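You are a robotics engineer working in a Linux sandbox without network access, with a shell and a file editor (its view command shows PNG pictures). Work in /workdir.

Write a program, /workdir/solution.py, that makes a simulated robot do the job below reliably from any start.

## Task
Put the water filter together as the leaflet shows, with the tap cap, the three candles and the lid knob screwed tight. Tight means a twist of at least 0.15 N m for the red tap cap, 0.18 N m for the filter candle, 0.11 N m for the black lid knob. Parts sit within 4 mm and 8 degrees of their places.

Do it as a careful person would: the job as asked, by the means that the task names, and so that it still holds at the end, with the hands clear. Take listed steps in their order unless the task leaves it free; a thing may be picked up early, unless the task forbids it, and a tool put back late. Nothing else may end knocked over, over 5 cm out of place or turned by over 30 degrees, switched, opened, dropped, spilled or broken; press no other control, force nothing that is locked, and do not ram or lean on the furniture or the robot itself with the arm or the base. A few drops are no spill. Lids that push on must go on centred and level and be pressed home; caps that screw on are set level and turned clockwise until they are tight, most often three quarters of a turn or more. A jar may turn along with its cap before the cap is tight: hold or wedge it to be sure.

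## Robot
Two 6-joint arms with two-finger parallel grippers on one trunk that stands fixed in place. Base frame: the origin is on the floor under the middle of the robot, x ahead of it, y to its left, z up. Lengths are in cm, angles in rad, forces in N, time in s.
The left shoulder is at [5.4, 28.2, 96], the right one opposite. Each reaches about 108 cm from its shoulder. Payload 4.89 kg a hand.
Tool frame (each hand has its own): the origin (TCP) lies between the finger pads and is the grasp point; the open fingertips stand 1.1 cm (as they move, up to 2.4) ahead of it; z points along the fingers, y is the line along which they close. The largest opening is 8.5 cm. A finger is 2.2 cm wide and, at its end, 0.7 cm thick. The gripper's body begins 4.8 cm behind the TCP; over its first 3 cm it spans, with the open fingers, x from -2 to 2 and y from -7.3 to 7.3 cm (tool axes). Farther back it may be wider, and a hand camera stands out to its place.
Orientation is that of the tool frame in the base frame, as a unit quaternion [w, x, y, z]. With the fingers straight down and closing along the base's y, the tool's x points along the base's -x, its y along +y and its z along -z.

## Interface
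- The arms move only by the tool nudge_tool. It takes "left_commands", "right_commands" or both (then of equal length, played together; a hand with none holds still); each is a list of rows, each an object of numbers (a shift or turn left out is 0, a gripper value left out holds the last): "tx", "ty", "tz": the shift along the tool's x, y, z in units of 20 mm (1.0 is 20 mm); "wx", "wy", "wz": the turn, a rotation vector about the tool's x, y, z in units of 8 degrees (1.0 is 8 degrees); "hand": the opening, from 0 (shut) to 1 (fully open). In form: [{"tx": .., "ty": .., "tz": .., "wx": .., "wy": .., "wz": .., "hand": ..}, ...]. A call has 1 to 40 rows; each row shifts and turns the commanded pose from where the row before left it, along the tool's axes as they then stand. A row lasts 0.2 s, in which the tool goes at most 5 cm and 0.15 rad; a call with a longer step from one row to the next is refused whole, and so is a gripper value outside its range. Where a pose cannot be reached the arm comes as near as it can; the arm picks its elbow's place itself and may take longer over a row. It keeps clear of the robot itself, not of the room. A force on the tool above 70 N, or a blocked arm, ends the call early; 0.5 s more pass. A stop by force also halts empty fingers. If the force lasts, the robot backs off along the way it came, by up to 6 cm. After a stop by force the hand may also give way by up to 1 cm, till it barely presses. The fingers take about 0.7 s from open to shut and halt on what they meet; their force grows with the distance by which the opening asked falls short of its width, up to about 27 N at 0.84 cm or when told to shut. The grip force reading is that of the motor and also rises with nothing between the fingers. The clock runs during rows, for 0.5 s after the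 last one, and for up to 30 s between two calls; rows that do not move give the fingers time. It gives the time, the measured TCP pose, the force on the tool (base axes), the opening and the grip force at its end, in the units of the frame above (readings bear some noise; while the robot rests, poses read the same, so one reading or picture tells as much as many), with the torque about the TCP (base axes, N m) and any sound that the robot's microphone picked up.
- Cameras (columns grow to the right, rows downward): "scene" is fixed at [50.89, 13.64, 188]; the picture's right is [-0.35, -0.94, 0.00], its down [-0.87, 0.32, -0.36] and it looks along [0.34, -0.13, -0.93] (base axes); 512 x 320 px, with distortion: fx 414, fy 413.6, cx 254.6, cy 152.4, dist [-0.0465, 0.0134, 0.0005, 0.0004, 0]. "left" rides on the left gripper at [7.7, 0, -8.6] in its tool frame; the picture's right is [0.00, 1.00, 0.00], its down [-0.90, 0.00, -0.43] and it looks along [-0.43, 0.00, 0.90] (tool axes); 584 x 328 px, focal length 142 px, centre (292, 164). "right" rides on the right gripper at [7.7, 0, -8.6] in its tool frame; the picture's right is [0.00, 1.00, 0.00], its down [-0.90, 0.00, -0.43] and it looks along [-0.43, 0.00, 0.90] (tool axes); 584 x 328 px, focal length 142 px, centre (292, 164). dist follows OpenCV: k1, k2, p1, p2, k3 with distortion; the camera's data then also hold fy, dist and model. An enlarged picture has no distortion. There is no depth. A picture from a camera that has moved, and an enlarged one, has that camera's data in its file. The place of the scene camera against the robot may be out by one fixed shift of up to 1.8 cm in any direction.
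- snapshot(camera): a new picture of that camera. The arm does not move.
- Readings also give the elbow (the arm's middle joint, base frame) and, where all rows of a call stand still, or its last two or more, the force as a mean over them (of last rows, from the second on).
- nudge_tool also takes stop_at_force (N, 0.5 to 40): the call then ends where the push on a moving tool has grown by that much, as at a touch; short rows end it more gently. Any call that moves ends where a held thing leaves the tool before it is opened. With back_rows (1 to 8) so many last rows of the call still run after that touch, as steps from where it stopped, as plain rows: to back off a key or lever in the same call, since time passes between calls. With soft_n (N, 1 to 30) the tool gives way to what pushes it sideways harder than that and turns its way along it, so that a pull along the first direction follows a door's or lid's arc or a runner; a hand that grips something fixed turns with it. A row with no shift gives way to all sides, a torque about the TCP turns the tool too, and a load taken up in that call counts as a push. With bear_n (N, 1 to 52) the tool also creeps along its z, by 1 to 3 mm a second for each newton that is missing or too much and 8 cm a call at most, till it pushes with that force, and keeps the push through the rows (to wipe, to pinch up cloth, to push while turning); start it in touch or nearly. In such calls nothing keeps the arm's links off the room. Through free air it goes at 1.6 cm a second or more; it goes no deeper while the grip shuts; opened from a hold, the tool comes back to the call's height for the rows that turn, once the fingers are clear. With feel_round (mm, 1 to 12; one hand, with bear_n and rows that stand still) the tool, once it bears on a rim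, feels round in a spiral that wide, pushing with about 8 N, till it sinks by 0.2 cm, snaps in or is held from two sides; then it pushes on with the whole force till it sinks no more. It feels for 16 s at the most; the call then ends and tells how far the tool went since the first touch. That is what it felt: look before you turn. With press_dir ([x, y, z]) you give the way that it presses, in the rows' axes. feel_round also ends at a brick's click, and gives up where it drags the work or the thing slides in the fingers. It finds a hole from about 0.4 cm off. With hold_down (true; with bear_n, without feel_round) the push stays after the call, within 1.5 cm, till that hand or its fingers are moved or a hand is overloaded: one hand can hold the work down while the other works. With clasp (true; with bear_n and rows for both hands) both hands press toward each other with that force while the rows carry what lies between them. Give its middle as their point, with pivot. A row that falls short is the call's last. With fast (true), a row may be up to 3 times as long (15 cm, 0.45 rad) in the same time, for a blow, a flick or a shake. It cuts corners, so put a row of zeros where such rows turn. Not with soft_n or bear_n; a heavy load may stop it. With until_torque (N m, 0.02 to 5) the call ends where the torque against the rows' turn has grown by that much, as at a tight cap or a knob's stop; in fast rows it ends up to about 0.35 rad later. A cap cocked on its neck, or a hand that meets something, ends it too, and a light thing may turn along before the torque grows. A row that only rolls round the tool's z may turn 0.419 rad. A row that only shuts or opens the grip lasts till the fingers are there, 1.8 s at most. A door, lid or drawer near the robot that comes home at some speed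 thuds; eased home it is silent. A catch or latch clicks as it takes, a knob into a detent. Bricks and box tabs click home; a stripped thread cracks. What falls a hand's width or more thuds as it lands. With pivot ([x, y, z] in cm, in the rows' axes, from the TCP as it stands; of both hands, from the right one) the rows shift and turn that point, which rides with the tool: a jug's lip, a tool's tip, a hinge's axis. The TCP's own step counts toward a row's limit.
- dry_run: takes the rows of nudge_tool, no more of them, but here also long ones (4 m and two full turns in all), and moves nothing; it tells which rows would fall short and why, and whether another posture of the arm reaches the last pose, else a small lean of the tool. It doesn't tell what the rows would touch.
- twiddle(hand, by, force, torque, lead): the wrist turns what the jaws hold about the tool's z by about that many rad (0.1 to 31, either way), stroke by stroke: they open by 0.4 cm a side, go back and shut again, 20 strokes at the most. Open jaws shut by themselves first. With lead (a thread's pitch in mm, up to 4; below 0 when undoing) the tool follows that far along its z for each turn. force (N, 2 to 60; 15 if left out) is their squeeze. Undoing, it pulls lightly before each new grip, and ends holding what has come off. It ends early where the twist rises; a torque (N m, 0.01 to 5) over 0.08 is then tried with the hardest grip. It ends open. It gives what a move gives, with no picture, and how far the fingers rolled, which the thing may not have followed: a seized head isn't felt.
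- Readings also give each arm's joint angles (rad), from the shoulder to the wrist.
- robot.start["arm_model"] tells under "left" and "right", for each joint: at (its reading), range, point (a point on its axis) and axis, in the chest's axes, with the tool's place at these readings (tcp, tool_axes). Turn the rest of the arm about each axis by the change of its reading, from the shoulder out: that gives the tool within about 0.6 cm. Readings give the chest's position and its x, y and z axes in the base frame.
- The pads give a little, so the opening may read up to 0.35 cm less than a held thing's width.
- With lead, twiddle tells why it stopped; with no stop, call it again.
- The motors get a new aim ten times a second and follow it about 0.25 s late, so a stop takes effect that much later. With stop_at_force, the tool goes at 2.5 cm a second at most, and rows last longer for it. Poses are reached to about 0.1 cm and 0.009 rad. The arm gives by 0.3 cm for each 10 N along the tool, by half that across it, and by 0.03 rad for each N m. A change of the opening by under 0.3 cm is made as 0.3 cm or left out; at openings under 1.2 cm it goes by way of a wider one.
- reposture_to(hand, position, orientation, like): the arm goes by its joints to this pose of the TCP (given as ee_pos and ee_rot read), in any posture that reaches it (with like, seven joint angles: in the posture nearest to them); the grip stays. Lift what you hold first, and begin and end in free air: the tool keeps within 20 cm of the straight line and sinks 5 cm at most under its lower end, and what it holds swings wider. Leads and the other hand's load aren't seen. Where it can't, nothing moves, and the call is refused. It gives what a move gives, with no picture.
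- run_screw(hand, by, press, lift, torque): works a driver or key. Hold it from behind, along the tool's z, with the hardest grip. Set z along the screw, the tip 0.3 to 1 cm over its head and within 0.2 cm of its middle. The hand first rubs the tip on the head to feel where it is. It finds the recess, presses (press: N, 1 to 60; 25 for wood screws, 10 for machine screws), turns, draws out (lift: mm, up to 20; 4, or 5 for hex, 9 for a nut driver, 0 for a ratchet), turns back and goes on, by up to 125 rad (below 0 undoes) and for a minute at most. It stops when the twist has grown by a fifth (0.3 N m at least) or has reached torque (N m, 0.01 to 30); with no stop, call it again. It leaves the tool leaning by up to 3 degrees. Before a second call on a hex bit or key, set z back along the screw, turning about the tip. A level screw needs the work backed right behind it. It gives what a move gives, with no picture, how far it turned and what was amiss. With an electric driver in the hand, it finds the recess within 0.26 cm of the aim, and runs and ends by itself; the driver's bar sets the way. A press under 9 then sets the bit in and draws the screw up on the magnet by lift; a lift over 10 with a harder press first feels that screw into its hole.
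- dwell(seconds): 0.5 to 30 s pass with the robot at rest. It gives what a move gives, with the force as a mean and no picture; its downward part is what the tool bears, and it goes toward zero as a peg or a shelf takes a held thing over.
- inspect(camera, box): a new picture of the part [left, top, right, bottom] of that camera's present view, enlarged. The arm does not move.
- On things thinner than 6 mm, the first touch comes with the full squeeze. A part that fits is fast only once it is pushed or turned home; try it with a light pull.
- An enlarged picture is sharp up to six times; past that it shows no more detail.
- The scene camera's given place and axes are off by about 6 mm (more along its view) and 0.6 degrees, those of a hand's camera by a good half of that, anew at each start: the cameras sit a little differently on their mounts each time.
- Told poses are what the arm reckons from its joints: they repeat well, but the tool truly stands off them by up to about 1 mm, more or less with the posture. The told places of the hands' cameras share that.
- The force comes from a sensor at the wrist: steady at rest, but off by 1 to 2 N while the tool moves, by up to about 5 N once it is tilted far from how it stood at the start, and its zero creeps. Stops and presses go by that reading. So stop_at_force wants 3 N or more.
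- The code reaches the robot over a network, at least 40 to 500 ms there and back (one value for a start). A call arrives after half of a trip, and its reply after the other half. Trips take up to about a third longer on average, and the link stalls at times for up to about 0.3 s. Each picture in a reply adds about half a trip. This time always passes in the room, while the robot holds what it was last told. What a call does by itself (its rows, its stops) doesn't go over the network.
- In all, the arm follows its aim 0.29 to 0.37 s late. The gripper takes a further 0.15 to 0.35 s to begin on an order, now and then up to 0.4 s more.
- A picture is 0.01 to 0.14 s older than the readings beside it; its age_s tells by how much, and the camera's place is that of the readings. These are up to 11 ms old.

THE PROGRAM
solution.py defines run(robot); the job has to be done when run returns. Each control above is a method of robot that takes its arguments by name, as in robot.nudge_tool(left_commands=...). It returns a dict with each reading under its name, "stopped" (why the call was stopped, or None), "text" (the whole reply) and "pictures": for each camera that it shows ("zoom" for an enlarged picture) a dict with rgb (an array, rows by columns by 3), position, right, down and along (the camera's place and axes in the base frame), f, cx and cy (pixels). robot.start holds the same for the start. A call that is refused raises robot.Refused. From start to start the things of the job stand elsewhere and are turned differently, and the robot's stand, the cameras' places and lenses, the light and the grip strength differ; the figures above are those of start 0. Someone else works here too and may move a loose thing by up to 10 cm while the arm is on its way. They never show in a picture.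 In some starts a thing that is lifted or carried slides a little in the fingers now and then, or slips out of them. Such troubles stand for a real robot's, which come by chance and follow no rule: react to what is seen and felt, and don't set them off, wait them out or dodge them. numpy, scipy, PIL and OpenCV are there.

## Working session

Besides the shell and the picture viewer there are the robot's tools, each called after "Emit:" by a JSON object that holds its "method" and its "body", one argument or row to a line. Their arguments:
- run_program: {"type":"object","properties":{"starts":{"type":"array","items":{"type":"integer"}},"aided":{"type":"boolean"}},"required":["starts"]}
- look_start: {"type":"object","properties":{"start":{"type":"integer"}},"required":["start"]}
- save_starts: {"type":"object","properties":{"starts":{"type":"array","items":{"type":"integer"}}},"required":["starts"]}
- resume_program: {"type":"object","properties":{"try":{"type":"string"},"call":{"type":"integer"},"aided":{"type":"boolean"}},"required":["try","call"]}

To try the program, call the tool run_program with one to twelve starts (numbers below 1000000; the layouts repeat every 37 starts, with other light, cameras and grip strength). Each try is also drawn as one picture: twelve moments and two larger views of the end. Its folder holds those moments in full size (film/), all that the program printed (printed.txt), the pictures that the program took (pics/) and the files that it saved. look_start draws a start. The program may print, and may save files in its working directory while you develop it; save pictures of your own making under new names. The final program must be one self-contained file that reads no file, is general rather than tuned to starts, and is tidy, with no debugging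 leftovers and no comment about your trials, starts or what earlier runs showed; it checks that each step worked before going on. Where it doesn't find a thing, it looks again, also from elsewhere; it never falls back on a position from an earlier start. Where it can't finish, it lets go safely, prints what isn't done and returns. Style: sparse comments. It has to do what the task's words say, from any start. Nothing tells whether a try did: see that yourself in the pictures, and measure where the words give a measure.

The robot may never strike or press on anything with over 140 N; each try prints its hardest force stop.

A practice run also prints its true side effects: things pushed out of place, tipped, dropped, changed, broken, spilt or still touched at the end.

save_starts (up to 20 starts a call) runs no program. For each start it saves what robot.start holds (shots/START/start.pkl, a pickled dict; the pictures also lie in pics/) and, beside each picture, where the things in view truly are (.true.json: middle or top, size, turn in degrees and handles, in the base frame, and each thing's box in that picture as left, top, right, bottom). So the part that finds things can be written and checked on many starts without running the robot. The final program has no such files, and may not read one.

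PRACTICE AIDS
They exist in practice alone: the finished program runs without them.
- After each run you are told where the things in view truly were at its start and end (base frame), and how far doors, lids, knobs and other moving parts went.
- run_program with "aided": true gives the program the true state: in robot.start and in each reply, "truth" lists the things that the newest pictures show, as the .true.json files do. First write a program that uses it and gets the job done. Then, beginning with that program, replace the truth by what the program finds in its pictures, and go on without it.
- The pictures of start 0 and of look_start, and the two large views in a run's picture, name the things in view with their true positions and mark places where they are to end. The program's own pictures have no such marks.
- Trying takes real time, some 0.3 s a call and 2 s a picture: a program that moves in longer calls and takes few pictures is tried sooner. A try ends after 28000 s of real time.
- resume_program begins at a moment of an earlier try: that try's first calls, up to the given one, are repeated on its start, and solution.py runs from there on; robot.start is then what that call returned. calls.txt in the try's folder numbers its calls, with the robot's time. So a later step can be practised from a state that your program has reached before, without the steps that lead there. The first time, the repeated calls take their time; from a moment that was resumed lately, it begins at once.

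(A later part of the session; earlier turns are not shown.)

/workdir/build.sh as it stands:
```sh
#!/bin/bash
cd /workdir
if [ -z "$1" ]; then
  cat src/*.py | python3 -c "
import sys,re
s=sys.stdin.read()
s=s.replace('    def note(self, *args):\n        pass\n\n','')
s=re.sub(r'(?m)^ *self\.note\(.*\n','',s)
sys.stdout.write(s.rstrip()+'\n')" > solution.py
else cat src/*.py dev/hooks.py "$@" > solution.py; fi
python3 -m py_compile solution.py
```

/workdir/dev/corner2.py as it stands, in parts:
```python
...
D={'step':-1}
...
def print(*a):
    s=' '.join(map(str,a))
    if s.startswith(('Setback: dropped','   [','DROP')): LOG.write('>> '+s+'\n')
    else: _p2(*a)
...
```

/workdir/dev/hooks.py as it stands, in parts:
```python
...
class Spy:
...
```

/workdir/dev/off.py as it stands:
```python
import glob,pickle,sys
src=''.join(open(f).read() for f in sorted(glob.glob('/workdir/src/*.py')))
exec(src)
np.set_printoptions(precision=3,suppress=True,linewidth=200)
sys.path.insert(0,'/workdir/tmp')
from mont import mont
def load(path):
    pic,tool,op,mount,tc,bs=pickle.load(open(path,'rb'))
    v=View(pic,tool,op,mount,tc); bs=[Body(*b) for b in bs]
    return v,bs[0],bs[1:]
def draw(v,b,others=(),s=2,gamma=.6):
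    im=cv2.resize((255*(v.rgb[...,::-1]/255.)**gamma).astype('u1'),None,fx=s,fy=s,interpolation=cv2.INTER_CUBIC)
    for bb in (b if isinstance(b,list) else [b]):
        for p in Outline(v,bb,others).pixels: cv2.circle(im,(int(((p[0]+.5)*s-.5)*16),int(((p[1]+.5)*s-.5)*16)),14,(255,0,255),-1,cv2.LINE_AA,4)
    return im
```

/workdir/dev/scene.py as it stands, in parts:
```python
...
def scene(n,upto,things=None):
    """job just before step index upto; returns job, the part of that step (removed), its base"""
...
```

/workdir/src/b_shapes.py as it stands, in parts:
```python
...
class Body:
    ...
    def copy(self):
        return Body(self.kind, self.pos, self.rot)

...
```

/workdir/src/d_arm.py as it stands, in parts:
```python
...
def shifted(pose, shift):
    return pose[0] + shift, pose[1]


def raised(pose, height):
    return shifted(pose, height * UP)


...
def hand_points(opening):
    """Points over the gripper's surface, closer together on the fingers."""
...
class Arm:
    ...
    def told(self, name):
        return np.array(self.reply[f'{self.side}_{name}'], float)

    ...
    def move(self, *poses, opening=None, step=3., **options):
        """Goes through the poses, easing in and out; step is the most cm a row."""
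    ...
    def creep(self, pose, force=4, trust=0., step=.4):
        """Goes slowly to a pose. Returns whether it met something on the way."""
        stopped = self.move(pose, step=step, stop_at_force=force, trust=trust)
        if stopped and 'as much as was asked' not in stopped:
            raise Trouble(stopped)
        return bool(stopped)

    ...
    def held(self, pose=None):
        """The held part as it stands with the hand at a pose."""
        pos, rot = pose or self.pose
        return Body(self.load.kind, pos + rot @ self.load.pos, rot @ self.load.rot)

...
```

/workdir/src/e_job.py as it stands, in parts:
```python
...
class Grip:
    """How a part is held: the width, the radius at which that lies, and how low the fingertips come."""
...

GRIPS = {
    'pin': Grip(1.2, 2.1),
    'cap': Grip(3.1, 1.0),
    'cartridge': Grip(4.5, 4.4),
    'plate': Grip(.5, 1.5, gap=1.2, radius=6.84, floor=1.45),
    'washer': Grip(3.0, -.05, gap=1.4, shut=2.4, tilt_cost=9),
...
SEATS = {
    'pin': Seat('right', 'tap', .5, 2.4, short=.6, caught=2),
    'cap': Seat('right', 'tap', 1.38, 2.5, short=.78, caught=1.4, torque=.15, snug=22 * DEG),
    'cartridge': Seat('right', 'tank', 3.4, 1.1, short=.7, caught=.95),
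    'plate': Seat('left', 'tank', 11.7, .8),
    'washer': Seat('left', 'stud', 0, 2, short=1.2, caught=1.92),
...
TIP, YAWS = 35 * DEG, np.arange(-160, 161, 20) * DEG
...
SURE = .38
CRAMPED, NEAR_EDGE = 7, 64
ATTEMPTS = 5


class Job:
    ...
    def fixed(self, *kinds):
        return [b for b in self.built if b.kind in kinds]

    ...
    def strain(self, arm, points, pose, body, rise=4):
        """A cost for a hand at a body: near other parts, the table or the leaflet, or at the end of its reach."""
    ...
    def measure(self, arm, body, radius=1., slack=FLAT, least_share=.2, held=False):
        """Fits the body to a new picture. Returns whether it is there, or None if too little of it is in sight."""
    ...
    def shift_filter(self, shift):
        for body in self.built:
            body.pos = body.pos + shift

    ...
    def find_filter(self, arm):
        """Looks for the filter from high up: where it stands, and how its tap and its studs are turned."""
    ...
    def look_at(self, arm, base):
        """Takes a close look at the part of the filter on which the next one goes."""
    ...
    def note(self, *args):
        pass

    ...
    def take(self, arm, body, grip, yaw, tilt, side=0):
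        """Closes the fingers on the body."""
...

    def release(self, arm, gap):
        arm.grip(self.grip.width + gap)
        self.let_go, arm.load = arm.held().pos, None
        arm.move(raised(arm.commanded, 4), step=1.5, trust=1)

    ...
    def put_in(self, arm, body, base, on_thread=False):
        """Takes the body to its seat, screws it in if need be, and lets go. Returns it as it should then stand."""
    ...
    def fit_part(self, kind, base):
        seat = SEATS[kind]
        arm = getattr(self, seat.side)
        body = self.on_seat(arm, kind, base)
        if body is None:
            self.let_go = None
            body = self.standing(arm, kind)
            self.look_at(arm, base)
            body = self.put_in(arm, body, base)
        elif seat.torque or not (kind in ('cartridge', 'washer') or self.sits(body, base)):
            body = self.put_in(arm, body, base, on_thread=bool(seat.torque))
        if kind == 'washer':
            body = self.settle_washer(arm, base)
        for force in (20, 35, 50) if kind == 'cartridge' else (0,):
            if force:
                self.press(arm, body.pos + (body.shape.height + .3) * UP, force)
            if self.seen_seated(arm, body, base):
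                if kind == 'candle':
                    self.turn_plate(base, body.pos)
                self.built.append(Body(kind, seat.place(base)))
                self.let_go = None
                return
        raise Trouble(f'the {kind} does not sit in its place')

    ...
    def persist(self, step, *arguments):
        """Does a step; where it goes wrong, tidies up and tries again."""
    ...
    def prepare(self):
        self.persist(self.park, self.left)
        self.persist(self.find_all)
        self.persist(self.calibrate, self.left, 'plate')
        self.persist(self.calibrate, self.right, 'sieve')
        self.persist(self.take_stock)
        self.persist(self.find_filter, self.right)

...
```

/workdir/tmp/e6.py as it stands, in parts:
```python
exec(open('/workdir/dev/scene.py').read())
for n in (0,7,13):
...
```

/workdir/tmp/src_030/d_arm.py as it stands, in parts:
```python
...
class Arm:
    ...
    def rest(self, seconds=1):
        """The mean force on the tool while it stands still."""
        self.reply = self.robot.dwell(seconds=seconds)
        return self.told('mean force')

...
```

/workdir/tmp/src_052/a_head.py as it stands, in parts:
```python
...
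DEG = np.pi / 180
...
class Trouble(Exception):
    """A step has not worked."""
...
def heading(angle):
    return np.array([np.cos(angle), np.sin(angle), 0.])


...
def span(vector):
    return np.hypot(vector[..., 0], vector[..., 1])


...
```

```bash
cd /workdir && cat > tmp/e7.py <<'E'
exec(open('/workdir/dev/scene.py').read())
import glob
for n in sorted(int(p.split('/')[-1]) for p in glob.glob('/workdir/shots/*')):
    job,body,base=scene(n,0)
    t,tap=job.built[:2]
    print(n,t.pos[:2].round(1),tap.pos[:2].round(1),'R %.1f L %.1f'%(span(t.pos-job.right.shoulder),span(t.pos-job.left.shoulder)), job.right.shoulder.round(1),job.left.shoulder.round(1),'len %.1f'%job.right.length, np.round(job.right.wrist,1), 'far part R %.1f'%max(span(b.pos-job.right.shoulder) for b in job.loose+[body] if SEATS[b.kind].side=='right'))
E
python3 tmp/e7.py; ls runs | tail -5; ls runs/$(ls runs | tail -1)
```

```text
0 [88.  -2.4] [76.1 -1.8] R 91.0 L 93.3 [  6. -42.  96.] [ 6. 42. 96.] len 81.7 [24.2 10. ] far part R 92.2
1 [87.1 -2.8] [75.2 -2.6] R 90.1 L 92.7 [  6. -42.  96.] [ 6. 42. 96.] len 81.7 [24.2 10. ] far part R 90.4
2 [85.8 -3.4] [73.9 -3.4] R 88.7 L 91.8 [  6. -42.  96.] [ 6. 42. 96.] len 81.7 [24.2 10. ] far part R 90.5
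3 [84.6 -3.3] [72.7 -2.4] R 87.6 L 90.7 [  6. -42.  96.] [ 6. 42. 96.] len 81.7 [24.2 10. ] far part R 88.5
4 [85.8 -3.6] [73.9 -2.7] R 88.6 L 91.9 [  6. -42.  96.] [ 6. 42. 96.] len 81.7 [24.2 10. ] far part R 91.1
5 [86.4 -3.7] [74.5 -3.3] R 89.1 L 92.5 [  6. -42.  96.] [ 6. 42. 96.] len 81.7 [24.2 10. ] far part R 91.1
6 [84.9 -3.1] [73.  -3.5] R 88.0 L 90.9 [  6. -42.  96.] [ 6. 42. 96.] len 81.7 [24.2 10. ] far part R 92.6
7 [87.8 -3.3] [75.9 -2. ] R 90.5 L 93.5 [  6. -42.  96.] [ 6. 42. 96.] len 81.7 [24.2 10. ] far part R 92.2
8 [88.7 -3.2] [76.8 -3.6] R 91.3 L 94.2 [  6. -42.  96.] [ 6. 42. 96.] len 81.7 [24.2 10. ] far part R 89.8
9 [86.1 -2.9] [74.2 -3.8] R 89.1 L 91.8 [  6. -42.  96.] [ 6. 42. 96.] len 81.7 [24.2 10. ] far part R 92.7
10 [83.9 -2.1] [72.  -1.5] R 87.5 L 89.5 [  6. -42.  96.] [ 6. 42. 96.] len 81.7 [24.2 10. ] far part R 91.0
11 [87.5 -2.3] [75.6 -2.9] R 90.7 L 92.7 [  6. -42.  96.] [ 6. 42. 96.] len 81.7 [24.2 10. ] far part R 89.3
12 [85.7 -3.4] [73.8 -2.1] R 88.6 L 91.7 [  6. -42.  96.] [ 6. 42. 96.] len 81.7 [24.2 10. ] far part R 91.7
13 [84.7 -1.7] [72.8 -1.9] R 88.4 L 90.0 [  6. -42.  96.] [ 6. 42. 96.] len 81.7 [24.2 10. ] far part R 90.3
14 [89.  -1.7] [77.1 -1.9] R 92.3 L 93.8 [  6. -42.  96.] [ 6. 42. 96.] len 81.7 [24.2 10. ] far part R 89.8
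15 [85.5 -2.5] [73.6 -3.1] R 88.8 L 91.1 [  6. -42.  96.] [ 6. 42. 96.] len 81.7 [24.2 10. ] far part R 89.9
16 [85.7 -2.7] [73.8 -3.6] R 88.9 L 91.4 [  6. -42.  96.] [ 6. 42. 96.] len 81.7 [24.2 10. ] far part R 89.4
17 [83.6 -1.6] [71.7 -2. ] R 87.5 L 89.0 [  6. -42.  96.] [ 6. 42. 96.] len 81.7 [24.2 10. ] far part R 94.6
18 [83.8 -2.8] [71.9 -3.4] R 87.1 L 89.8 [  6. -42.  96.] [ 6. 42. 96.] len 81.7 [24.2 10. ] far part R 92.8
19 [88.2 -3.5] [76.3 -2.9] R 90.8 L 94.0 [  6. -42.  96.] [ 6. 42. 96.] len 81.7 [24.2 10. ] far part R 91.9
25 [82.9 -3.3] [71.  -4.2] R 86.1 L 89.3 [  6. -42.  96.] [ 6. 42. 96.] len 81.7 [24.2 10. ] far part R 91.4
058_start7
059_start22
059_start23
059_start27
059_start29
calls.txt
film
film.png
log.txt
pics
printed.txt
solution.py
v031.pkl
v031_measure_tank.jpg
v034.pkl
v034_measure_tap.jpg
v037.pkl
v037_measure_pin.jpg
v040.pkl
v040_measure_pin.jpg
v043.pkl
v043_load_pin.jpg
v045.pkl
v045_load_pin.jpg
v047.pkl
v047_measure_tap.jpg
v053.pkl
v053_measure_pin.jpg
v055.pkl
v055_measure_tap.jpg
v058.pkl
v058_measure_cap.jpg
v062.pkl
v062_measure_cap.jpg
v065.pkl
v065_load_cap.jpg
v068.pkl
v068_load_cap.jpg
v070.pkl
v070_measure_tap.jpg
v077.pkl
v077_measure_cap.jpg
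v081.pkl
v081_measure_cap.jpg
v089.pkl
v089_measure_cap.jpg
v097.pkl
v097_measure_cap.jpg
v105.pkl
v105_measure_cap.jpg
v113.pkl
v113_measure_cap.jpg
v121.pkl
v121_measure_cap.jpg
v131.pkl
v131_measure_cap.jpg
v133.pkl
v133_measure_tank.jpg
v136.pkl
v136_measure_cartridge.jpg
v140.pkl
v140_measure_cartridge.jpg
v143.pkl
v143_load_cartridge.jpg
v156.pkl
v156_examine2_cartridge.jpg
v156_examine_cartridge.jpg
v156b.pkl
v158.pkl
v158_measure_tank.jpg
v161.pkl
v161_measure_cartridge.jpg
v164.pkl
v164_measure_cartridge.jpg
v167.pkl
v167_load_cartridge.jpg
v171.pkl
v171_load_cartridge.jpg
v173.pkl
v173_measure_tank.jpg
v186.pkl
v186_measure_cartridge.jpg
v189.pkl
v189_measure_tank.jpg
v191.pkl
v191_measure_plate.jpg
v195.pkl
v195_measure_plate.jpg
v198.pkl
v198_measure_plate.jpg
v201.pkl
v201_load_plate.jpg
v203.pkl
v203_load_plate.jpg
v205.pkl
v205_measure_tank.jpg
v211.pkl
v211_measure_plate.jpg
v213.pkl
v213_measure_plate.jpg
v216.pkl
v216_measure_plate.jpg
v217.pkl
v217_measure_stud.jpg
v220.pkl
v220_measure_washer.jpg
v223.pkl
v223_measure_washer.jpg
v226.pkl
v226_load_washer.jpg
v228.pkl
v228_load_washer.jpg
v230.pkl
v230_measure_stud.jpg
v237.pkl
v237_measure_washer.jpg
v239.pkl
v239_measure_plate.jpg
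v240.pkl
v240_measure_stud.jpg
v243.pkl
v243_measure_washer.jpg
v246.pkl
v246_measure_washer.jpg
v249.pkl
v249_load_washer.jpg
v251.pkl
v251_load_washer.jpg
v253.pkl
v253_measure_stud.jpg
v260.pkl
v260_measure_washer.jpg
v262.pkl
v262_measure_plate.jpg
v263.pkl
v263_measure_stud.jpg
v265.pkl
v265_measure_washer.jpg
v268.pkl
v268_measure_washer.jpg
v271.pkl
v271_load_washer.jpg
v273.pkl
v273_load_washer.jpg
v275.pkl
v275_measure_stud.jpg
v282.pkl
v282_measure_washer.jpg
v285.pkl
v285_measure_plate.jpg
v286.pkl
v286_measure_stud.jpg
v289.pkl
v289_measure_candle.jpg
v293.pkl
v293_measure_candle.jpg
v296.pkl
v296_load_candle.jpg
v308.pkl
v308_examine2_candle.jpg
v308_examine_candle.jpg
v308b.pkl
v310.pkl
v310_measure_plate.jpg
v311.pkl
v311_measure_stud.jpg
v314.pkl
v314_measure_candle.jpg
v318.pkl
v318_measure_candle.jpg
v321.pkl
v321_load_candle.jpg
v323.pkl
v323_load_candle.jpg
v325.pkl
v325_measure_stud.jpg
v331.pkl
v331_measure_candle.jpg
v335.pkl
v335_measure_candle.jpg
v343.pkl
v343_measure_candle.jpg
v351.pkl
v351_measure_candle.jpg
v359.pkl
v359_measure_candle.jpg
v367.pkl
v367_measure_candle.jpg
v375.pkl
v375_measure_candle.jpg
v391.pkl
v391_measure_candle.jpg
v393.pkl
v393_measure_plate.jpg
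v394.pkl
v394_measure_stud.jpg
v397.pkl
v397_measure_candle.jpg
v400.pkl
v400_measure_candle.jpg
v403.pkl
v403_load_candle.jpg
v405.pkl
v405_load_candle.jpg
v407.pkl
v407_measure_stud.jpg
v413.pkl
v413_measure_candle.jpg
v417.pkl
v417_measure_candle.jpg
v425.pkl
v425_measure_candle.jpg
v433.pkl
v433_measure_candle.jpg
v441.pkl
v441_measure_candle.jpg
v449.pkl
v449_measure_candle.jpg
v457.pkl
v457_measure_candle.jpg
v467.pkl
v467_measure_candle.jpg
v470.pkl
v470_measure_candle.jpg
v474.pkl
v474_measure_candle.jpg
v485.pkl
v485_examine2_candle.jpg
v485_examine_candle.jpg
v485b.pkl
v488.pkl
v488_measure_candle.jpg
v492.pkl
v492_measure_candle.jpg
v504.pkl
v504_examine2_candle.jpg
v504_examine_candle.jpg
v504b.pkl
v506.pkl
v506_measure_plate.jpg
v507.pkl
v507_measure_stud.jpg
v510.pkl
v510_measure_candle.jpg
v514.pkl
v514_measure_candle.jpg
v517.pkl
v517_load_candle.jpg
v525.pkl
v525_onseat_candle.jpg
v532.pkl
v532_examine2_candle.jpg
v532_examine_candle.jpg
v532b.pkl
v534.pkl
v534_measure_candle.jpg
v537.pkl
v537_measure_candle.jpg
v549.pkl
v549_examine2_candle.jpg
v549_examine_candle.jpg
v549b.pkl
v551.pkl
v551_measure_plate.jpg
v552.pkl
v552_measure_stud.jpg
v554.pkl
v554_measure_candle.jpg
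v557.pkl
v557_measure_candle.jpg
v560.pkl
v560_load_candle.jpg
v562.pkl
v562_load_candle.jpg
v564.pkl
v564_measure_stud.jpg
v570.pkl
v570_measure_candle.jpg
v574.pkl
v574_measure_candle.jpg
v582.pkl
v582_measure_candle.jpg
v590.pkl
v590_measure_candle.jpg
v598.pkl
v598_measure_candle.jpg
v606.pkl
v606_measure_candle.jpg
v614.pkl
v614_measure_candle.jpg
v624.pkl
v624_measure_candle.jpg
v627.pkl
v627_measure_plate.jpg
v630.pkl
v630_measure_ring.jpg
v634.pkl
v634_measure_ring.jpg
v637.pkl
v637_load_ring.jpg
v639.pkl
v639_load_ring.jpg
v641.pkl
v641_measure_plate.jpg
v647.pkl
v647_measure_ring.jpg
v650.pkl
v650_measure_plate.jpg
v653.pkl
v653_measure_uppertank.jpg
v656.pkl
v656_measure_uppertank.jpg
v659.pkl
v659_load_uppertank.jpg
v661.pkl
v661_load_uppertank.jpg
v663.pkl
v663_measure_plate.jpg
v669.pkl
v669_measure_uppertank.jpg
v671.pkl
v671_measure_uppertank.jpg
v674.pkl
v674_measure_sieve.jpg
v677.pkl
v677_measure_sieve.jpg
v680.pkl
v680_load_sieve.jpg
v682.pkl
v682_load_sieve.jpg
v684.pkl
v684_measure_uppertank.jpg
v690.pkl
v690_measure_sieve.jpg
v693.pkl
v693_measure_sieve.jpg
v695.pkl
v695_measure_lid.jpg
v698.pkl
v698_measure_lid.jpg
v701.pkl
v701_load_lid.jpg
v703.pkl
v703_load_lid.jpg
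v705.pkl
v705_measure_sieve.jpg
v711.pkl
v711_measure_lid.jpg
v716.pkl
v716_axis_tank.jpg
v716_examine2_lid.jpg
v716b.pkl
v718.pkl
v718_measure_lid.jpg
v720.pkl
v720_measure_knob.jpg
v723.pkl
v723_measure_knob.jpg
v726.pkl
v726_load_knob.jpg
v738.pkl
v738_examine2_knob.jpg
v738_examine_knob.jpg
v738b.pkl
v742.pkl
v742_examine2_knob.jpg
v742_examine_knob.jpg
v742b.pkl
v746.pkl
v746_examine2_knob.jpg
v746_examine_knob.jpg
v746b.pkl
v748.pkl
v748_measure_knob.jpg
v751.pkl
v751_measure_knob.jpg
v762.pkl
v762_examine2_knob.jpg
v762_examine_knob.jpg
v762b.pkl
v764.pkl
v764_measure_knob.jpg
v767.pkl
v767_measure_knob.jpg
v778.pkl
v778_examine2_knob.jpg
v778_examine_knob.jpg
v778b.pkl
v780.pkl
v780_measure_lid.jpg
v782.pkl
v782_measure_knob.jpg
v785.pkl
v785_measure_knob.jpg
v788.pkl
v788_load_knob.jpg
v790.pkl
v790_load_knob.jpg
v792.pkl
v792_measure_lid.jpg
v798.pkl
v798_measure_knob.jpg
v802.pkl
v802_measure_knob.jpg
v810.pkl
v810_measure_knob.jpg
v818.pkl
v818_measure_knob.jpg
v826.pkl
v826_measure_knob.jpg
v834.pkl
v834_measure_knob.jpg
v842.pkl
v842_measure_knob.jpg
v852.pkl
v852_measure_knob.jpg
```

```bash
cd /workdir && ls runs | grep -i 059; ls runs/*059*start27* | head -30; grep -n "filter\|Setback\|plan\|Stopped" runs/*059*start27*/log.txt | head -40
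```

```text
059_start22
059_start23
059_start27
059_start29
calls.txt
film
film.png
log.txt
pics
printed.txt
solution.py
v031.pkl
v031_measure_tank.jpg
v034.pkl
v034_measure_tap.jpg
v038.pkl
v038_measure_tank.jpg
v041.pkl
v041_measure_tap.jpg
v044.pkl
v044_measure_pin.jpg
v048.pkl
v048_measure_pin.jpg
v051.pkl
v051_load_pin.jpg
v053.pkl
v053_load_pin.jpg
v055.pkl
v055_measure_tap.jpg
v061.pkl
v061_measure_pin.jpg
v063.pkl
v063_measure_tap.jpg
v066.pkl
33:30 filter tank [89.17 -3.55 74.  ] [(0.63, array([89.13, -3.57, 74.  ])), (0.15, array([89.97, 13.01, 74.  ])), (0.12, array([84.81, -1.72, 74.  ])), (0.1, array([84.45, -6.29, 74.  ]))]
37:36 filter tank [89.15 -3.58 74.  ] [(0.6, array([96.88, -4.  , 74.  ])), (0.16, array([101.53,  -2.07,  74.  ])), (0.14, array([102.33,  -1.66,  74.  ])), (0.13, array([89.1 , 13.48, 74.  ]))]
40:41 plan pin 1.50 [22. 17.  0.] 0
57:63 plan cap 2.24 [20. 47. 20.] 0
98:139 plan cartridge 2.29 [-2. 15. 25.] 0
110:>> Setback: dropped.
128:163 plan cartridge 2.66 [63. 15. 25.] 0
145:198 plan plate 2.08 [ 3. -8. 30.] 1
164:223 plan washer 8.41 [  8. -18.  40.] 0
182:246 plan washer 12.16 [  8. -72.  45.] 0
198:269 plan washer 5.10 [  8. -48.  25.] 0
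213:>> Setback: cannot reach the candle.
227:>> Setback: cannot reach the candle.
241:>> Setback: cannot reach the candle.
255:>> Setback: cannot reach the candle.
272:>> Setback: cannot reach the candle.
273:>> Stopped: cannot reach the candle. Not done: candle, candle, candle, ring, upper tank, sieve, lid, knob.
```

```bash
cd /workdir && cp -r src tmp/src_059 && python3 - <<'E'
p='src/e_job.py'
s=open(p).read()
s=s.replace("""GRIPS = {
    'pin': Grip(1.2, 2.1),""","""GRIPS = {
    'tank': Grip(.3, 10, radius=7.36),
    'pin': Grip(1.2, 2.1),""")
s=s.replace("""CRAMPED, NEAR_EDGE = 7, 64
""","""CRAMPED, NEAR_EDGE = 7, 64
EASY_REACH, HARD_REACH = 92, 96
""")
s=s.replace("""    def release(self, arm, gap):
""","""    def slide_tank(self, arm, tank, shift):
        \"\"\"Takes the open tank by its wall and slides it over the table.\"\"\"
        grip = GRIPS['tank']
        points = hand_points(grip.width + grip.gap)

        def cost(way):
            pose = grip.pose(tank, *way)
            there = self.strain(arm, points, shifted(pose, shift), tank)
            return self.strain(arm, points, pose, tank) + there + .3 * way[0] ** 2 + grip.tilt_cost * way[1]

        way = min(product(YAWS, np.arange(0, 51, 5) * DEG, (-1, 1)), key=cost)
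        self.note('slide', shift, cost(way), way[0] / DEG, way[1] / DEG, way[2])
        if not np.isfinite(cost(way)):
            raise Trouble('cannot reach the tank')
        self.take(arm, tank, grip, *way)
        self.origin = None
        arm.creep(shifted(arm.commanded, shift), 12)
        self.note('slid', arm.held().pos - tank.pos, arm.told('contact_force'))
        self.shift_filter((arm.held().pos - tank.pos) * [1, 1, 0])
        self.release(arm, grip.gap)
        self.find_filter(arm)

    def draw_near(self, arm):
        \"\"\"Brings the open tank back if it has been moved toward the end of the arms' reach. Returns whether it did.\"\"\"
        tank = self.fixed('tank')[0]

        def reach(shift):
            return max(span(tank.pos + shift - a.shoulder) for a in (self.left, self.right))

        def room(shift):
            return min(span(a.pos + shift - b.middle) - a.spread - b.spread for a, b in product(self.built, self.loose))

        if self.fixed('plate') or reach(0) < HARD_REACH:
            return False
        shifts = [length * heading(angle) for length in range(13) for angle in np.arange(110, 251, 10) * DEG]
        free = [s for s in shifts if min(map(room, np.linspace(0 * s, s, 6))) >= min(room(0), .8)]
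        shift = min(free, key=lambda s: max(EASY_REACH, reach(s)) + .5 * max(0, 4 - room(s)) + .05 * span(s))
        if reach(shift) > reach(0) - 1.5:
            return False
        self.slide_tank(arm, tank, shift)
        return True

    def release(self, arm, gap):
""")
s=s.replace("""            self.look_at(arm, base)
            body = self.put_in(arm, body, base)
        elif""","""            self.look_at(arm, base)
            if self.failures < 3 and self.draw_near(arm):
                self.look_at(arm, base)
            body = self.put_in(arm, body, base)
        elif""")
open(p,'w').write(s)
E
cat dev/full.py | head -5; cat dev/three.py dev/upto.py | head -40
cat > dev/away.py <<'E'
def run(robot):
    job=Job(Spy(robot))
    job.prepare()
    tank=job.fixed('tank')[0]
    job.slide_tank(job.right,tank,np.array([8.5,0,0]))
    print('tank now',tank.pos)
    job.persist(job.park,job.active)
E
./build.sh dev/away.py
```

```text
_run=run
def run(robot):
    t=time.time(); _run(Spy(robot)); print('real %.0f cpu %.0f'%(time.time()-t,time.process_time()))
STEPS=STEPS[:]; _as=Job.assemble
def _assemble(self):
    for kind in STEPS[:3]:
        self.note('step',kind); self.persist(self.fit_part,kind,self.base_for(kind)); self.done+=1
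Job.assemble=_assemble
STEPS_ALL=STEPS
def run(robot):
    job=Job(Spy(robot))
    job.prepare()
    for kind in STEPS[:7]:
        job.note('step',kind); job.persist(job.fit_part,kind,job.base_for(kind)); job.done+=1
        if kind=='plate': job.persist(job.note_studs)
```

Emit:
{"method": "run_program", "body": {
  "starts": [8,14]
}}

```text
start 8: the program ran to its end; ended at 93 s after 47 calls; force stops 0; side effects: none; picture: runs/060_start8/film.png
truly, at the start (base frame, cm): steel lower tank middle [86.2, -3.3, 80.2], turned -88.0 degrees; orange valve pin middle [71.0, 0.1, 75.7], turned -70.0 degrees; mineral cartridge middle [68.1, -24.0, 77.4], turned -89.0 degrees; candle plate middle [100.0, 17.1, 75.6], turned -64.0 degrees; black washer middle [99.9, 33.8, 75.5], turned -90.0 degrees; black washer middle [93.4, 33.7, 75.5], turned -90.0 degrees; black washer middle [86.9, 33.7, 75.5], turned -90.0 degrees; yellow sealing ring middle [73.8, 38.3, 74.4], turned -94.0 degrees; clear upper tank middle [77.2, -42.4, 79.0], turned -84.0 degrees; blue sieve middle [93.6, -22.2, 74.9], turned -96.0 degrees; steel lid middle [78.2, 15.6, 76.1], turned -100.0 degrees; red tap cap middle [69.8, -16.2, 75.5], turned -118.0 degrees; filter candle middle [68.3, -4.7, 77.6], turned -102.0 degrees; filter candle middle [80.3, -17.7, 77.6], turned -85.0 degrees; filter candle middle [72.3, -30.3, 77.6], turned -94.0 degrees; black lid knob middle [90.7, -36.2, 75.2], turned -123.0 degrees
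truly, at the end (base frame, cm): steel lower tank middle [86.7, -3.6, 80.2], turned -88.0 degrees; orange valve pin middle [71.0, 0.1, 75.7], turned -70.0 degrees; mineral cartridge middle [68.1, -24.0, 77.4], turned -89.0 degrees; candle plate middle [100.0, 17.1, 75.6], turned -64.0 degrees; black washer middle [99.9, 33.8, 75.5], turned -90.0 degrees; black washer middle [93.4, 33.7, 75.5], turned -90.0 degrees; black washer middle [86.9, 33.7, 75.5], turned -90.0 degrees; yellow sealing ring middle [73.8, 38.3, 74.4], turned -94.0 degrees; clear upper tank middle [77.2, -42.4, 79.0], turned -84.0 degrees; blue sieve middle [93.6, -22.2, 74.9], turned -96.0 degrees; steel lid middle [78.2, 15.6, 76.1], turned -100.0 degrees; red tap cap middle [69.8, -16.2, 75.5], turned -118.0 degrees; filter candle middle [68.3, -4.7, 77.6], turned -102.0 degrees; filter candle middle [80.3, -17.7, 77.6], turned -85.0 degrees; filter candle middle [72.3, -30.3, 77.6], turned -94.0 degrees; black lid knob middle [90.7, -36.2, 75.2], turned -123.0 degrees
tank now [89.18 -3.47 74.  ]

start 14: the program ran to its end; ended at 115 s after 47 calls; force stops 0; side effects: none; picture: runs/060_start14/film.png
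truly, at the start (base frame, cm): steel lower tank middle [86.5, -1.7, 80.2], turned -89.0 degrees; orange valve pin middle [61.6, -4.4, 75.7], turned -79.0 degrees; mineral cartridge middle [66.9, -28.6, 77.4], turned -96.0 degrees; candle plate middle [94.0, 19.2, 75.6], turned -100.0 degrees; black washer middle [102.8, 35.3, 75.5], turned -85.0 degrees; black washer middle [96.3, 34.7, 75.5], turned -85.0 degrees; black washer middle [89.9, 34.1, 75.5], turned -85.0 degrees; yellow sealing ring middle [72.5, 38.1, 74.4], turned -76.0 degrees; clear upper tank middle [73.3, -47.0, 79.0], turned -120.0 degrees; blue sieve middle [91.5, -23.3, 74.9], turned -86.0 degrees; steel lid middle [74.3, 17.7, 76.1], turned -87.0 degrees; red tap cap middle [68.2, -5.1, 75.5], turned -109.0 degrees; filter candle middle [79.0, -14.2, 77.6], turned -122.0 degrees; filter candle middle [78.8, -22.4, 77.6], turned -118.0 degrees; filter candle middle [78.8, -31.0, 77.6], turned -85.0 degrees; black lid knob middle [95.6, -36.5, 75.2], turned -96.0 degrees
truly, at the end (base frame, cm): steel lower tank middle [88.2, -1.8, 80.2], turned -88.0 degrees; orange valve pin middle [61.6, -4.4, 75.7], turned -79.0 degrees; mineral cartridge middle [66.9, -28.6, 77.4], turned -96.0 degrees; candle plate middle [94.0, 19.2, 75.6], turned -100.0 degrees; black washer middle [102.8, 35.3, 75.5], turned -85.0 degrees; black washer middle [96.3, 34.7, 75.5], turned -85.0 degrees; black washer middle [89.9, 34.1, 75.5], turned -85.0 degrees; yellow sealing ring middle [72.5, 38.1, 74.4], turned -76.0 degrees; clear upper tank middle [73.3, -47.0, 79.0], turned -120.0 degrees; blue sieve middle [91.5, -23.3, 74.9], turned -86.0 degrees; steel lid middle [74.3, 17.7, 76.1], turned -87.0 degrees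; red tap cap middle [68.2, -5.1, 75.5], turned -109.0 degrees; filter candle middle [79.0, -14.2, 77.6], turned -122.0 degrees; filter candle middle [78.8, -22.4, 77.6], turned -118.0 degrees; filter candle middle [78.8, -31.0, 77.6], turned -85.0 degrees; black lid knob middle [95.6, -36.5, 75.2], turned -96.0 degrees
tank now [90.65 -1.65 74.  ]
```

```bash
cd /workdir && for n in 8 14; do tail -12 runs/060_start$n/log.txt | cut -c1-220; tail -14 runs/060_start$n/calls.txt | cut -c1-260; done
```

```text
34 around pin 0.00 0.00
34 around lid 0.86 0.30
34 around candle 0.71 1.00
34 around sieve 0.92 0.98
34 around plate 0.83 0.59
35 measure tank [88.78 -3.24 74.  ] lean 0.0 0.71 0.95 [ 0.17  0.   -0.  ]
38 measure tank [88.81 -3.25 74.  ] lean 0.0 0.57 0.83 [ 0.03 -0.01  0.  ]
39 width 0.37 20.6
40 slid [ 0.54 -0.18 -0.06] [ 1.8 -1.2 -0.3]
44 filter tank [89.34 -3.43 74.  ] [(0.6, array([89.14, -3.46, 74.  ])), (0.14, array([85.72, -1.29, 74.  ])), (0.14, array([80.04,  9.27, 74.  ])), (0.12, array([85.23, -1.94, 74.  ]))]
45 measure tank [89.18 -3.47 74.  ] lean 0.0 0.72 1.00 [ 0.04 -0.01 -0.  ]
>> tank now [89.18 -3.47 74.  ]
34 73.5 s inspect
35 74.0 s inspect
36 75.7 s nudge_tool
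37 78.7 s nudge_tool
38 78.7 s inspect
39 80.2 s nudge_tool
40 81.7 s nudge_tool
41 83.0 s nudge_tool
42 85.0 s nudge_tool
43 87.7 s nudge_tool
44 87.8 s inspect
45 88.0 s inspect
46 88.3 s inspect
47 92.6 s nudge_tool
34 around lid 0.00 0.00
34 around candle 0.57 1.00
34 around candle 0.78 1.00
34 around sieve 0.93 1.00
34 around plate 0.87 0.69
35 measure tank [88.91 -1.59 74.  ] lean 0.0 0.73 0.95 [-0.01 -0.02 -0.  ]
38 measure tank [88.89 -1.58 74.  ] lean 0.0 0.62 0.83 [-0.02  0.01 -0.  ]
39 width 0.35 25.3
40 slid [ 1.82 -0.13 -0.17] [ 1.6 -0.9 -0.3]
44 filter tank [90.71 -1.71 74.  ] [(0.64, array([90.64, -1.65, 74.  ])), (0.14, array([91.59, 13.  , 74.  ])), (0.12, array([102.59,   7.31,  74.  ])), (0.12, array([88.93, 13.82, 74.  ]))]
45 measure tank [90.65 -1.65 74.  ] lean 0.0 0.74 1.00 [ 0.01 -0.    0.  ]
>> tank now [90.65 -1.65 74.  ]
34 89.6 s inspect
35 90.6 s inspect
36 92.8 s nudge_tool
37 96.1 s nudge_tool
38 96.6 s inspect
39 98.6 s nudge_tool
40 101.2 s nudge_tool
41 103.0 s nudge_tool
42 105.3 s nudge_tool
43 108.1 s nudge_tool
44 108.6 s inspect
45 109.5 s inspect
46 110.3 s inspect
47 115.1 s nudge_tool
```

View /workdir/runs/060_start8/film.png

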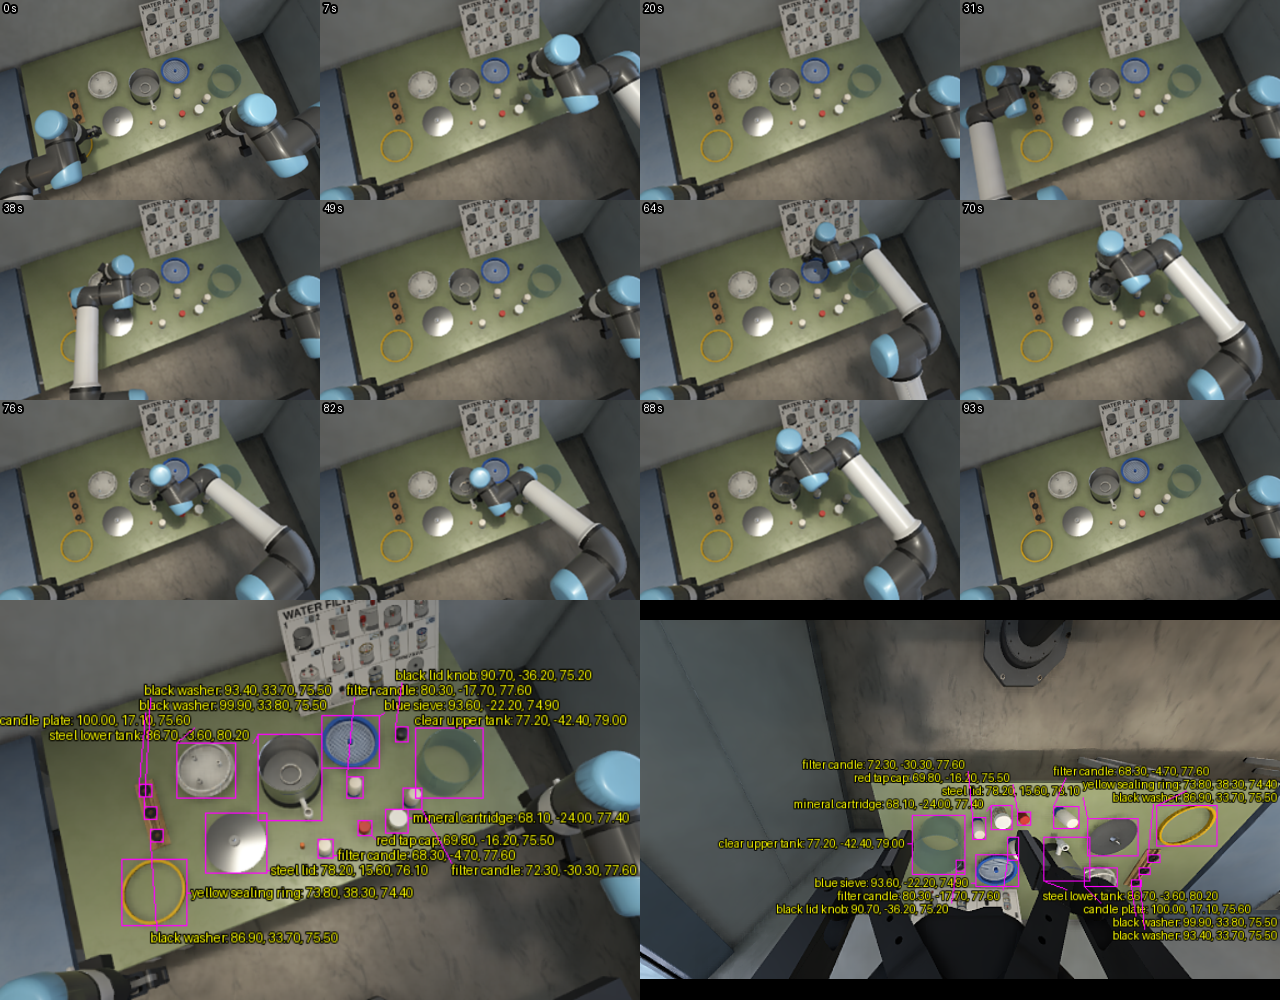

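```bash
cd /workdir && grep -n "slide" runs/060_start*/log.txt; cat > dev/away.py <<'E'
def run(robot):
    job=Job(Spy(robot))
    job.prepare()
    tank=job.fixed('tank')[0]; arm=job.right; grip=GRIPS['tank']
    job.take(arm,tank,grip,20*DEG,25*DEG,-1)
    print('rest',arm.rest())
    for k in range(5):
        arm.move(raised(arm.commanded,.3),step=.3); f=arm.rest()
        print(k,arm.held().pos.round(2),f,arm.told('ft_torque'),arm.opening)
    b=arm.held(); job.measure(arm,b,1.,(.4,.4,.6,.2,.2,1e-4),held=True); print(b.pos,b.lean/DEG)
    st=arm.creep(shifted(arm.commanded,np.array([8.5,0,0])),25); print(st,arm.held().pos,arm.rest())
    st=arm.creep(raised(arm.commanded,-1.6),25); print(st,arm.held().pos,arm.rest())
    job.shift_filter((arm.held().pos - tank.pos) * [1, 1, 0])
    job.release(arm,grip.gap)
    job.find_filter(arm)
    print('tank now',tank.pos)
    job.persist(job.park,job.active)
E
./build.sh dev/away.py
```

```text
runs/060_start14/log.txt:35:32 slide [8.5 0.  0. ] 1.26 -20.00 20.00 -1
runs/060_start8/log.txt:35:32 slide [8.5 0.  0. ] 1.08 -20.00 20.00 -1
```

Emit:
{"method": "run_program", "body": {
  "starts": [8]
}}

```text
start 8: the program ran to its end; ended at 118 s after 62 calls; force stops 0; side effects: none; picture: runs/061_start8/film.png
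truly, at the start (base frame, cm): steel lower tank middle [86.2, -3.3, 80.2], turned -88.0 degrees; orange valve pin middle [71.0, 0.1, 75.7], turned -70.0 degrees; mineral cartridge middle [68.1, -24.0, 77.4], turned -89.0 degrees; candle plate middle [100.0, 17.1, 75.6], turned -64.0 degrees; black washer middle [99.9, 33.8, 75.5], turned -90.0 degrees; black washer middle [93.4, 33.7, 75.5], turned -90.0 degrees; black washer middle [86.9, 33.7, 75.5], turned -90.0 degrees; yellow sealing ring middle [73.8, 38.3, 74.4], turned -94.0 degrees; clear upper tank middle [77.2, -42.4, 79.0], turned -84.0 degrees; blue sieve middle [93.6, -22.2, 74.9], turned -96.0 degrees; steel lid middle [78.2, 15.6, 76.1], turned -100.0 degrees; red tap cap middle [69.8, -16.2, 75.5], turned -118.0 degrees; filter candle middle [68.3, -4.7, 77.6], turned -102.0 degrees; filter candle middle [80.3, -17.7, 77.6], turned -85.0 degrees; filter candle middle [72.3, -30.3, 77.6], turned -94.0 degrees; black lid knob middle [90.7, -36.2, 75.2], turned -123.0 degrees
truly, at the end (base frame, cm): steel lower tank middle [94.1, -4.2, 80.2], turned -81.0 degrees; orange valve pin middle [71.0, 0.1, 75.7], turned -70.0 degrees; mineral cartridge middle [68.1, -24.0, 77.4], turned -89.0 degrees; candle plate middle [100.0, 17.1, 75.6], turned -64.0 degrees; black washer middle [99.9, 33.8, 75.5], turned -90.0 degrees; black washer middle [93.4, 33.7, 75.5], turned -90.0 degrees; black washer middle [86.9, 33.7, 75.5], turned -90.0 degrees; yellow sealing ring middle [73.8, 38.3, 74.4], turned -94.0 degrees; clear upper tank middle [77.2, -42.4, 79.0], turned -84.0 degrees; blue sieve middle [93.6, -22.2, 74.9], turned -96.0 degrees; steel lid middle [78.2, 15.6, 76.1], turned -100.0 degrees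; red tap cap middle [69.8, -16.2, 75.5], turned -118.0 degrees; filter candle middle [68.3, -4.7, 77.6], turned -102.0 degrees; filter candle middle [80.3, -17.7, 77.6], turned -85.0 degrees; filter candle middle [72.3, -30.3, 77.6], turned -94.0 degrees; black lid knob middle [90.7, -36.2, 75.2], turned -123.0 degrees
rest [0.3  2.6  0.75]
0 [88.71 -3.29 74.01] [ 0.45  0.75 -7.69] [-0.18  0.07  0.11] 0.4
1 [88.77 -3.31 74.32] [ 0.48  1.1  -9.41] [-0.3   0.02  0.01] 0.43
2 [88.77 -3.34 74.6 ] [ 0.51  1.07 -9.53] [-0.27 -0.05  0.01] 0.47
3 [88.78 -3.3  74.93] [ 1.38  0.88 -9.92] [-0.31 -0.04 -0.06] 0.47
4 [88.77 -3.3  75.17] [ 0.8   1.04 -9.67] [-0.32 -0.09 -0.05] 0.53
[88.77 -3.3  75.17] 0.28401557495538465
False [97.02 -3.32 75.35] [-2.98 -1.55 -6.41]
False [97.22 -3.39 74.21] [-2.06 -2.99 -0.31]
tank now [96.51 -3.77 74.  ]
```

```bash
cd /workdir && python3 - <<'E'
p='src/e_job.py'
s=open(p).read()
s=s.replace("""        arm.creep(shifted(arm.commanded, shift), 12)
        self.note('slid', arm.held().pos - tank.pos, arm.told('contact_force'))
""","""        arm.move(raised(arm.commanded, .6), step=.3)
        arm.creep(shifted(arm.commanded, shift), 15)
        self.note('slid', arm.held().pos - tank.pos, arm.told('contact_force'))
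        arm.move(raised(arm.commanded, -.6), step=.3)
""")
s=s.replace('''"""Takes the open tank by its wall and slides it over the table."""''','''"""Takes the open tank by its wall and slides it over the table, bearing most of its weight."""''')
open(p,'w').write(s)
E
cat > dev/away.py <<'E'
START=int(os.getcwd().split('start')[-1])
WHEN,WANT={8:(0,(9.5,0)),14:(2,(9,-3)),19:(3,(9,3)),7:(1,(8,-5)),27:(0,(7,6)),0:(3,(9,-4))}[START]
_fit=Job.fit_part; D={}
def _fp(self,kind,base):
    if self.done==WHEN and not D:
        D[0]=1; tank=self.fixed('tank')[0]
        room=lambda s: min(span(a.pos+s-b.middle)-a.spread-b.spread for a,b in product(self.built,self.loose))
        shifts=[l*heading(a) for l in np.arange(5,10.1,.5) for a in np.arange(-70,71,5)*DEG]
        s=min([s for s in shifts if min(map(room,np.linspace(0*s,s,6)))>min(room(0)-.01,.8)],key=lambda s:span(s-np.r_[WANT,0]))
        old=[b.pos.copy() for b in self.built]
        self.slide_tank(self.right,tank,s); print('pushed away to',tank.pos)
        for b,p in zip(self.built,old): b.pos=p
        self.let_go=None
    return _fit(self,kind,base)
Job.fit_part=_fp
_sl=Job.slide_tank
def _s(self,arm,tank,shift):
    _sl(self,arm,tank,shift); print('slid by',shift,'to',tank.pos,arm.side)
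Job.slide_tank=_s
E
./build.sh dev/full.py dev/away.py; awk 'length>120' src/*.py | grep -v 'self.note'
```

```text
(no output)
```

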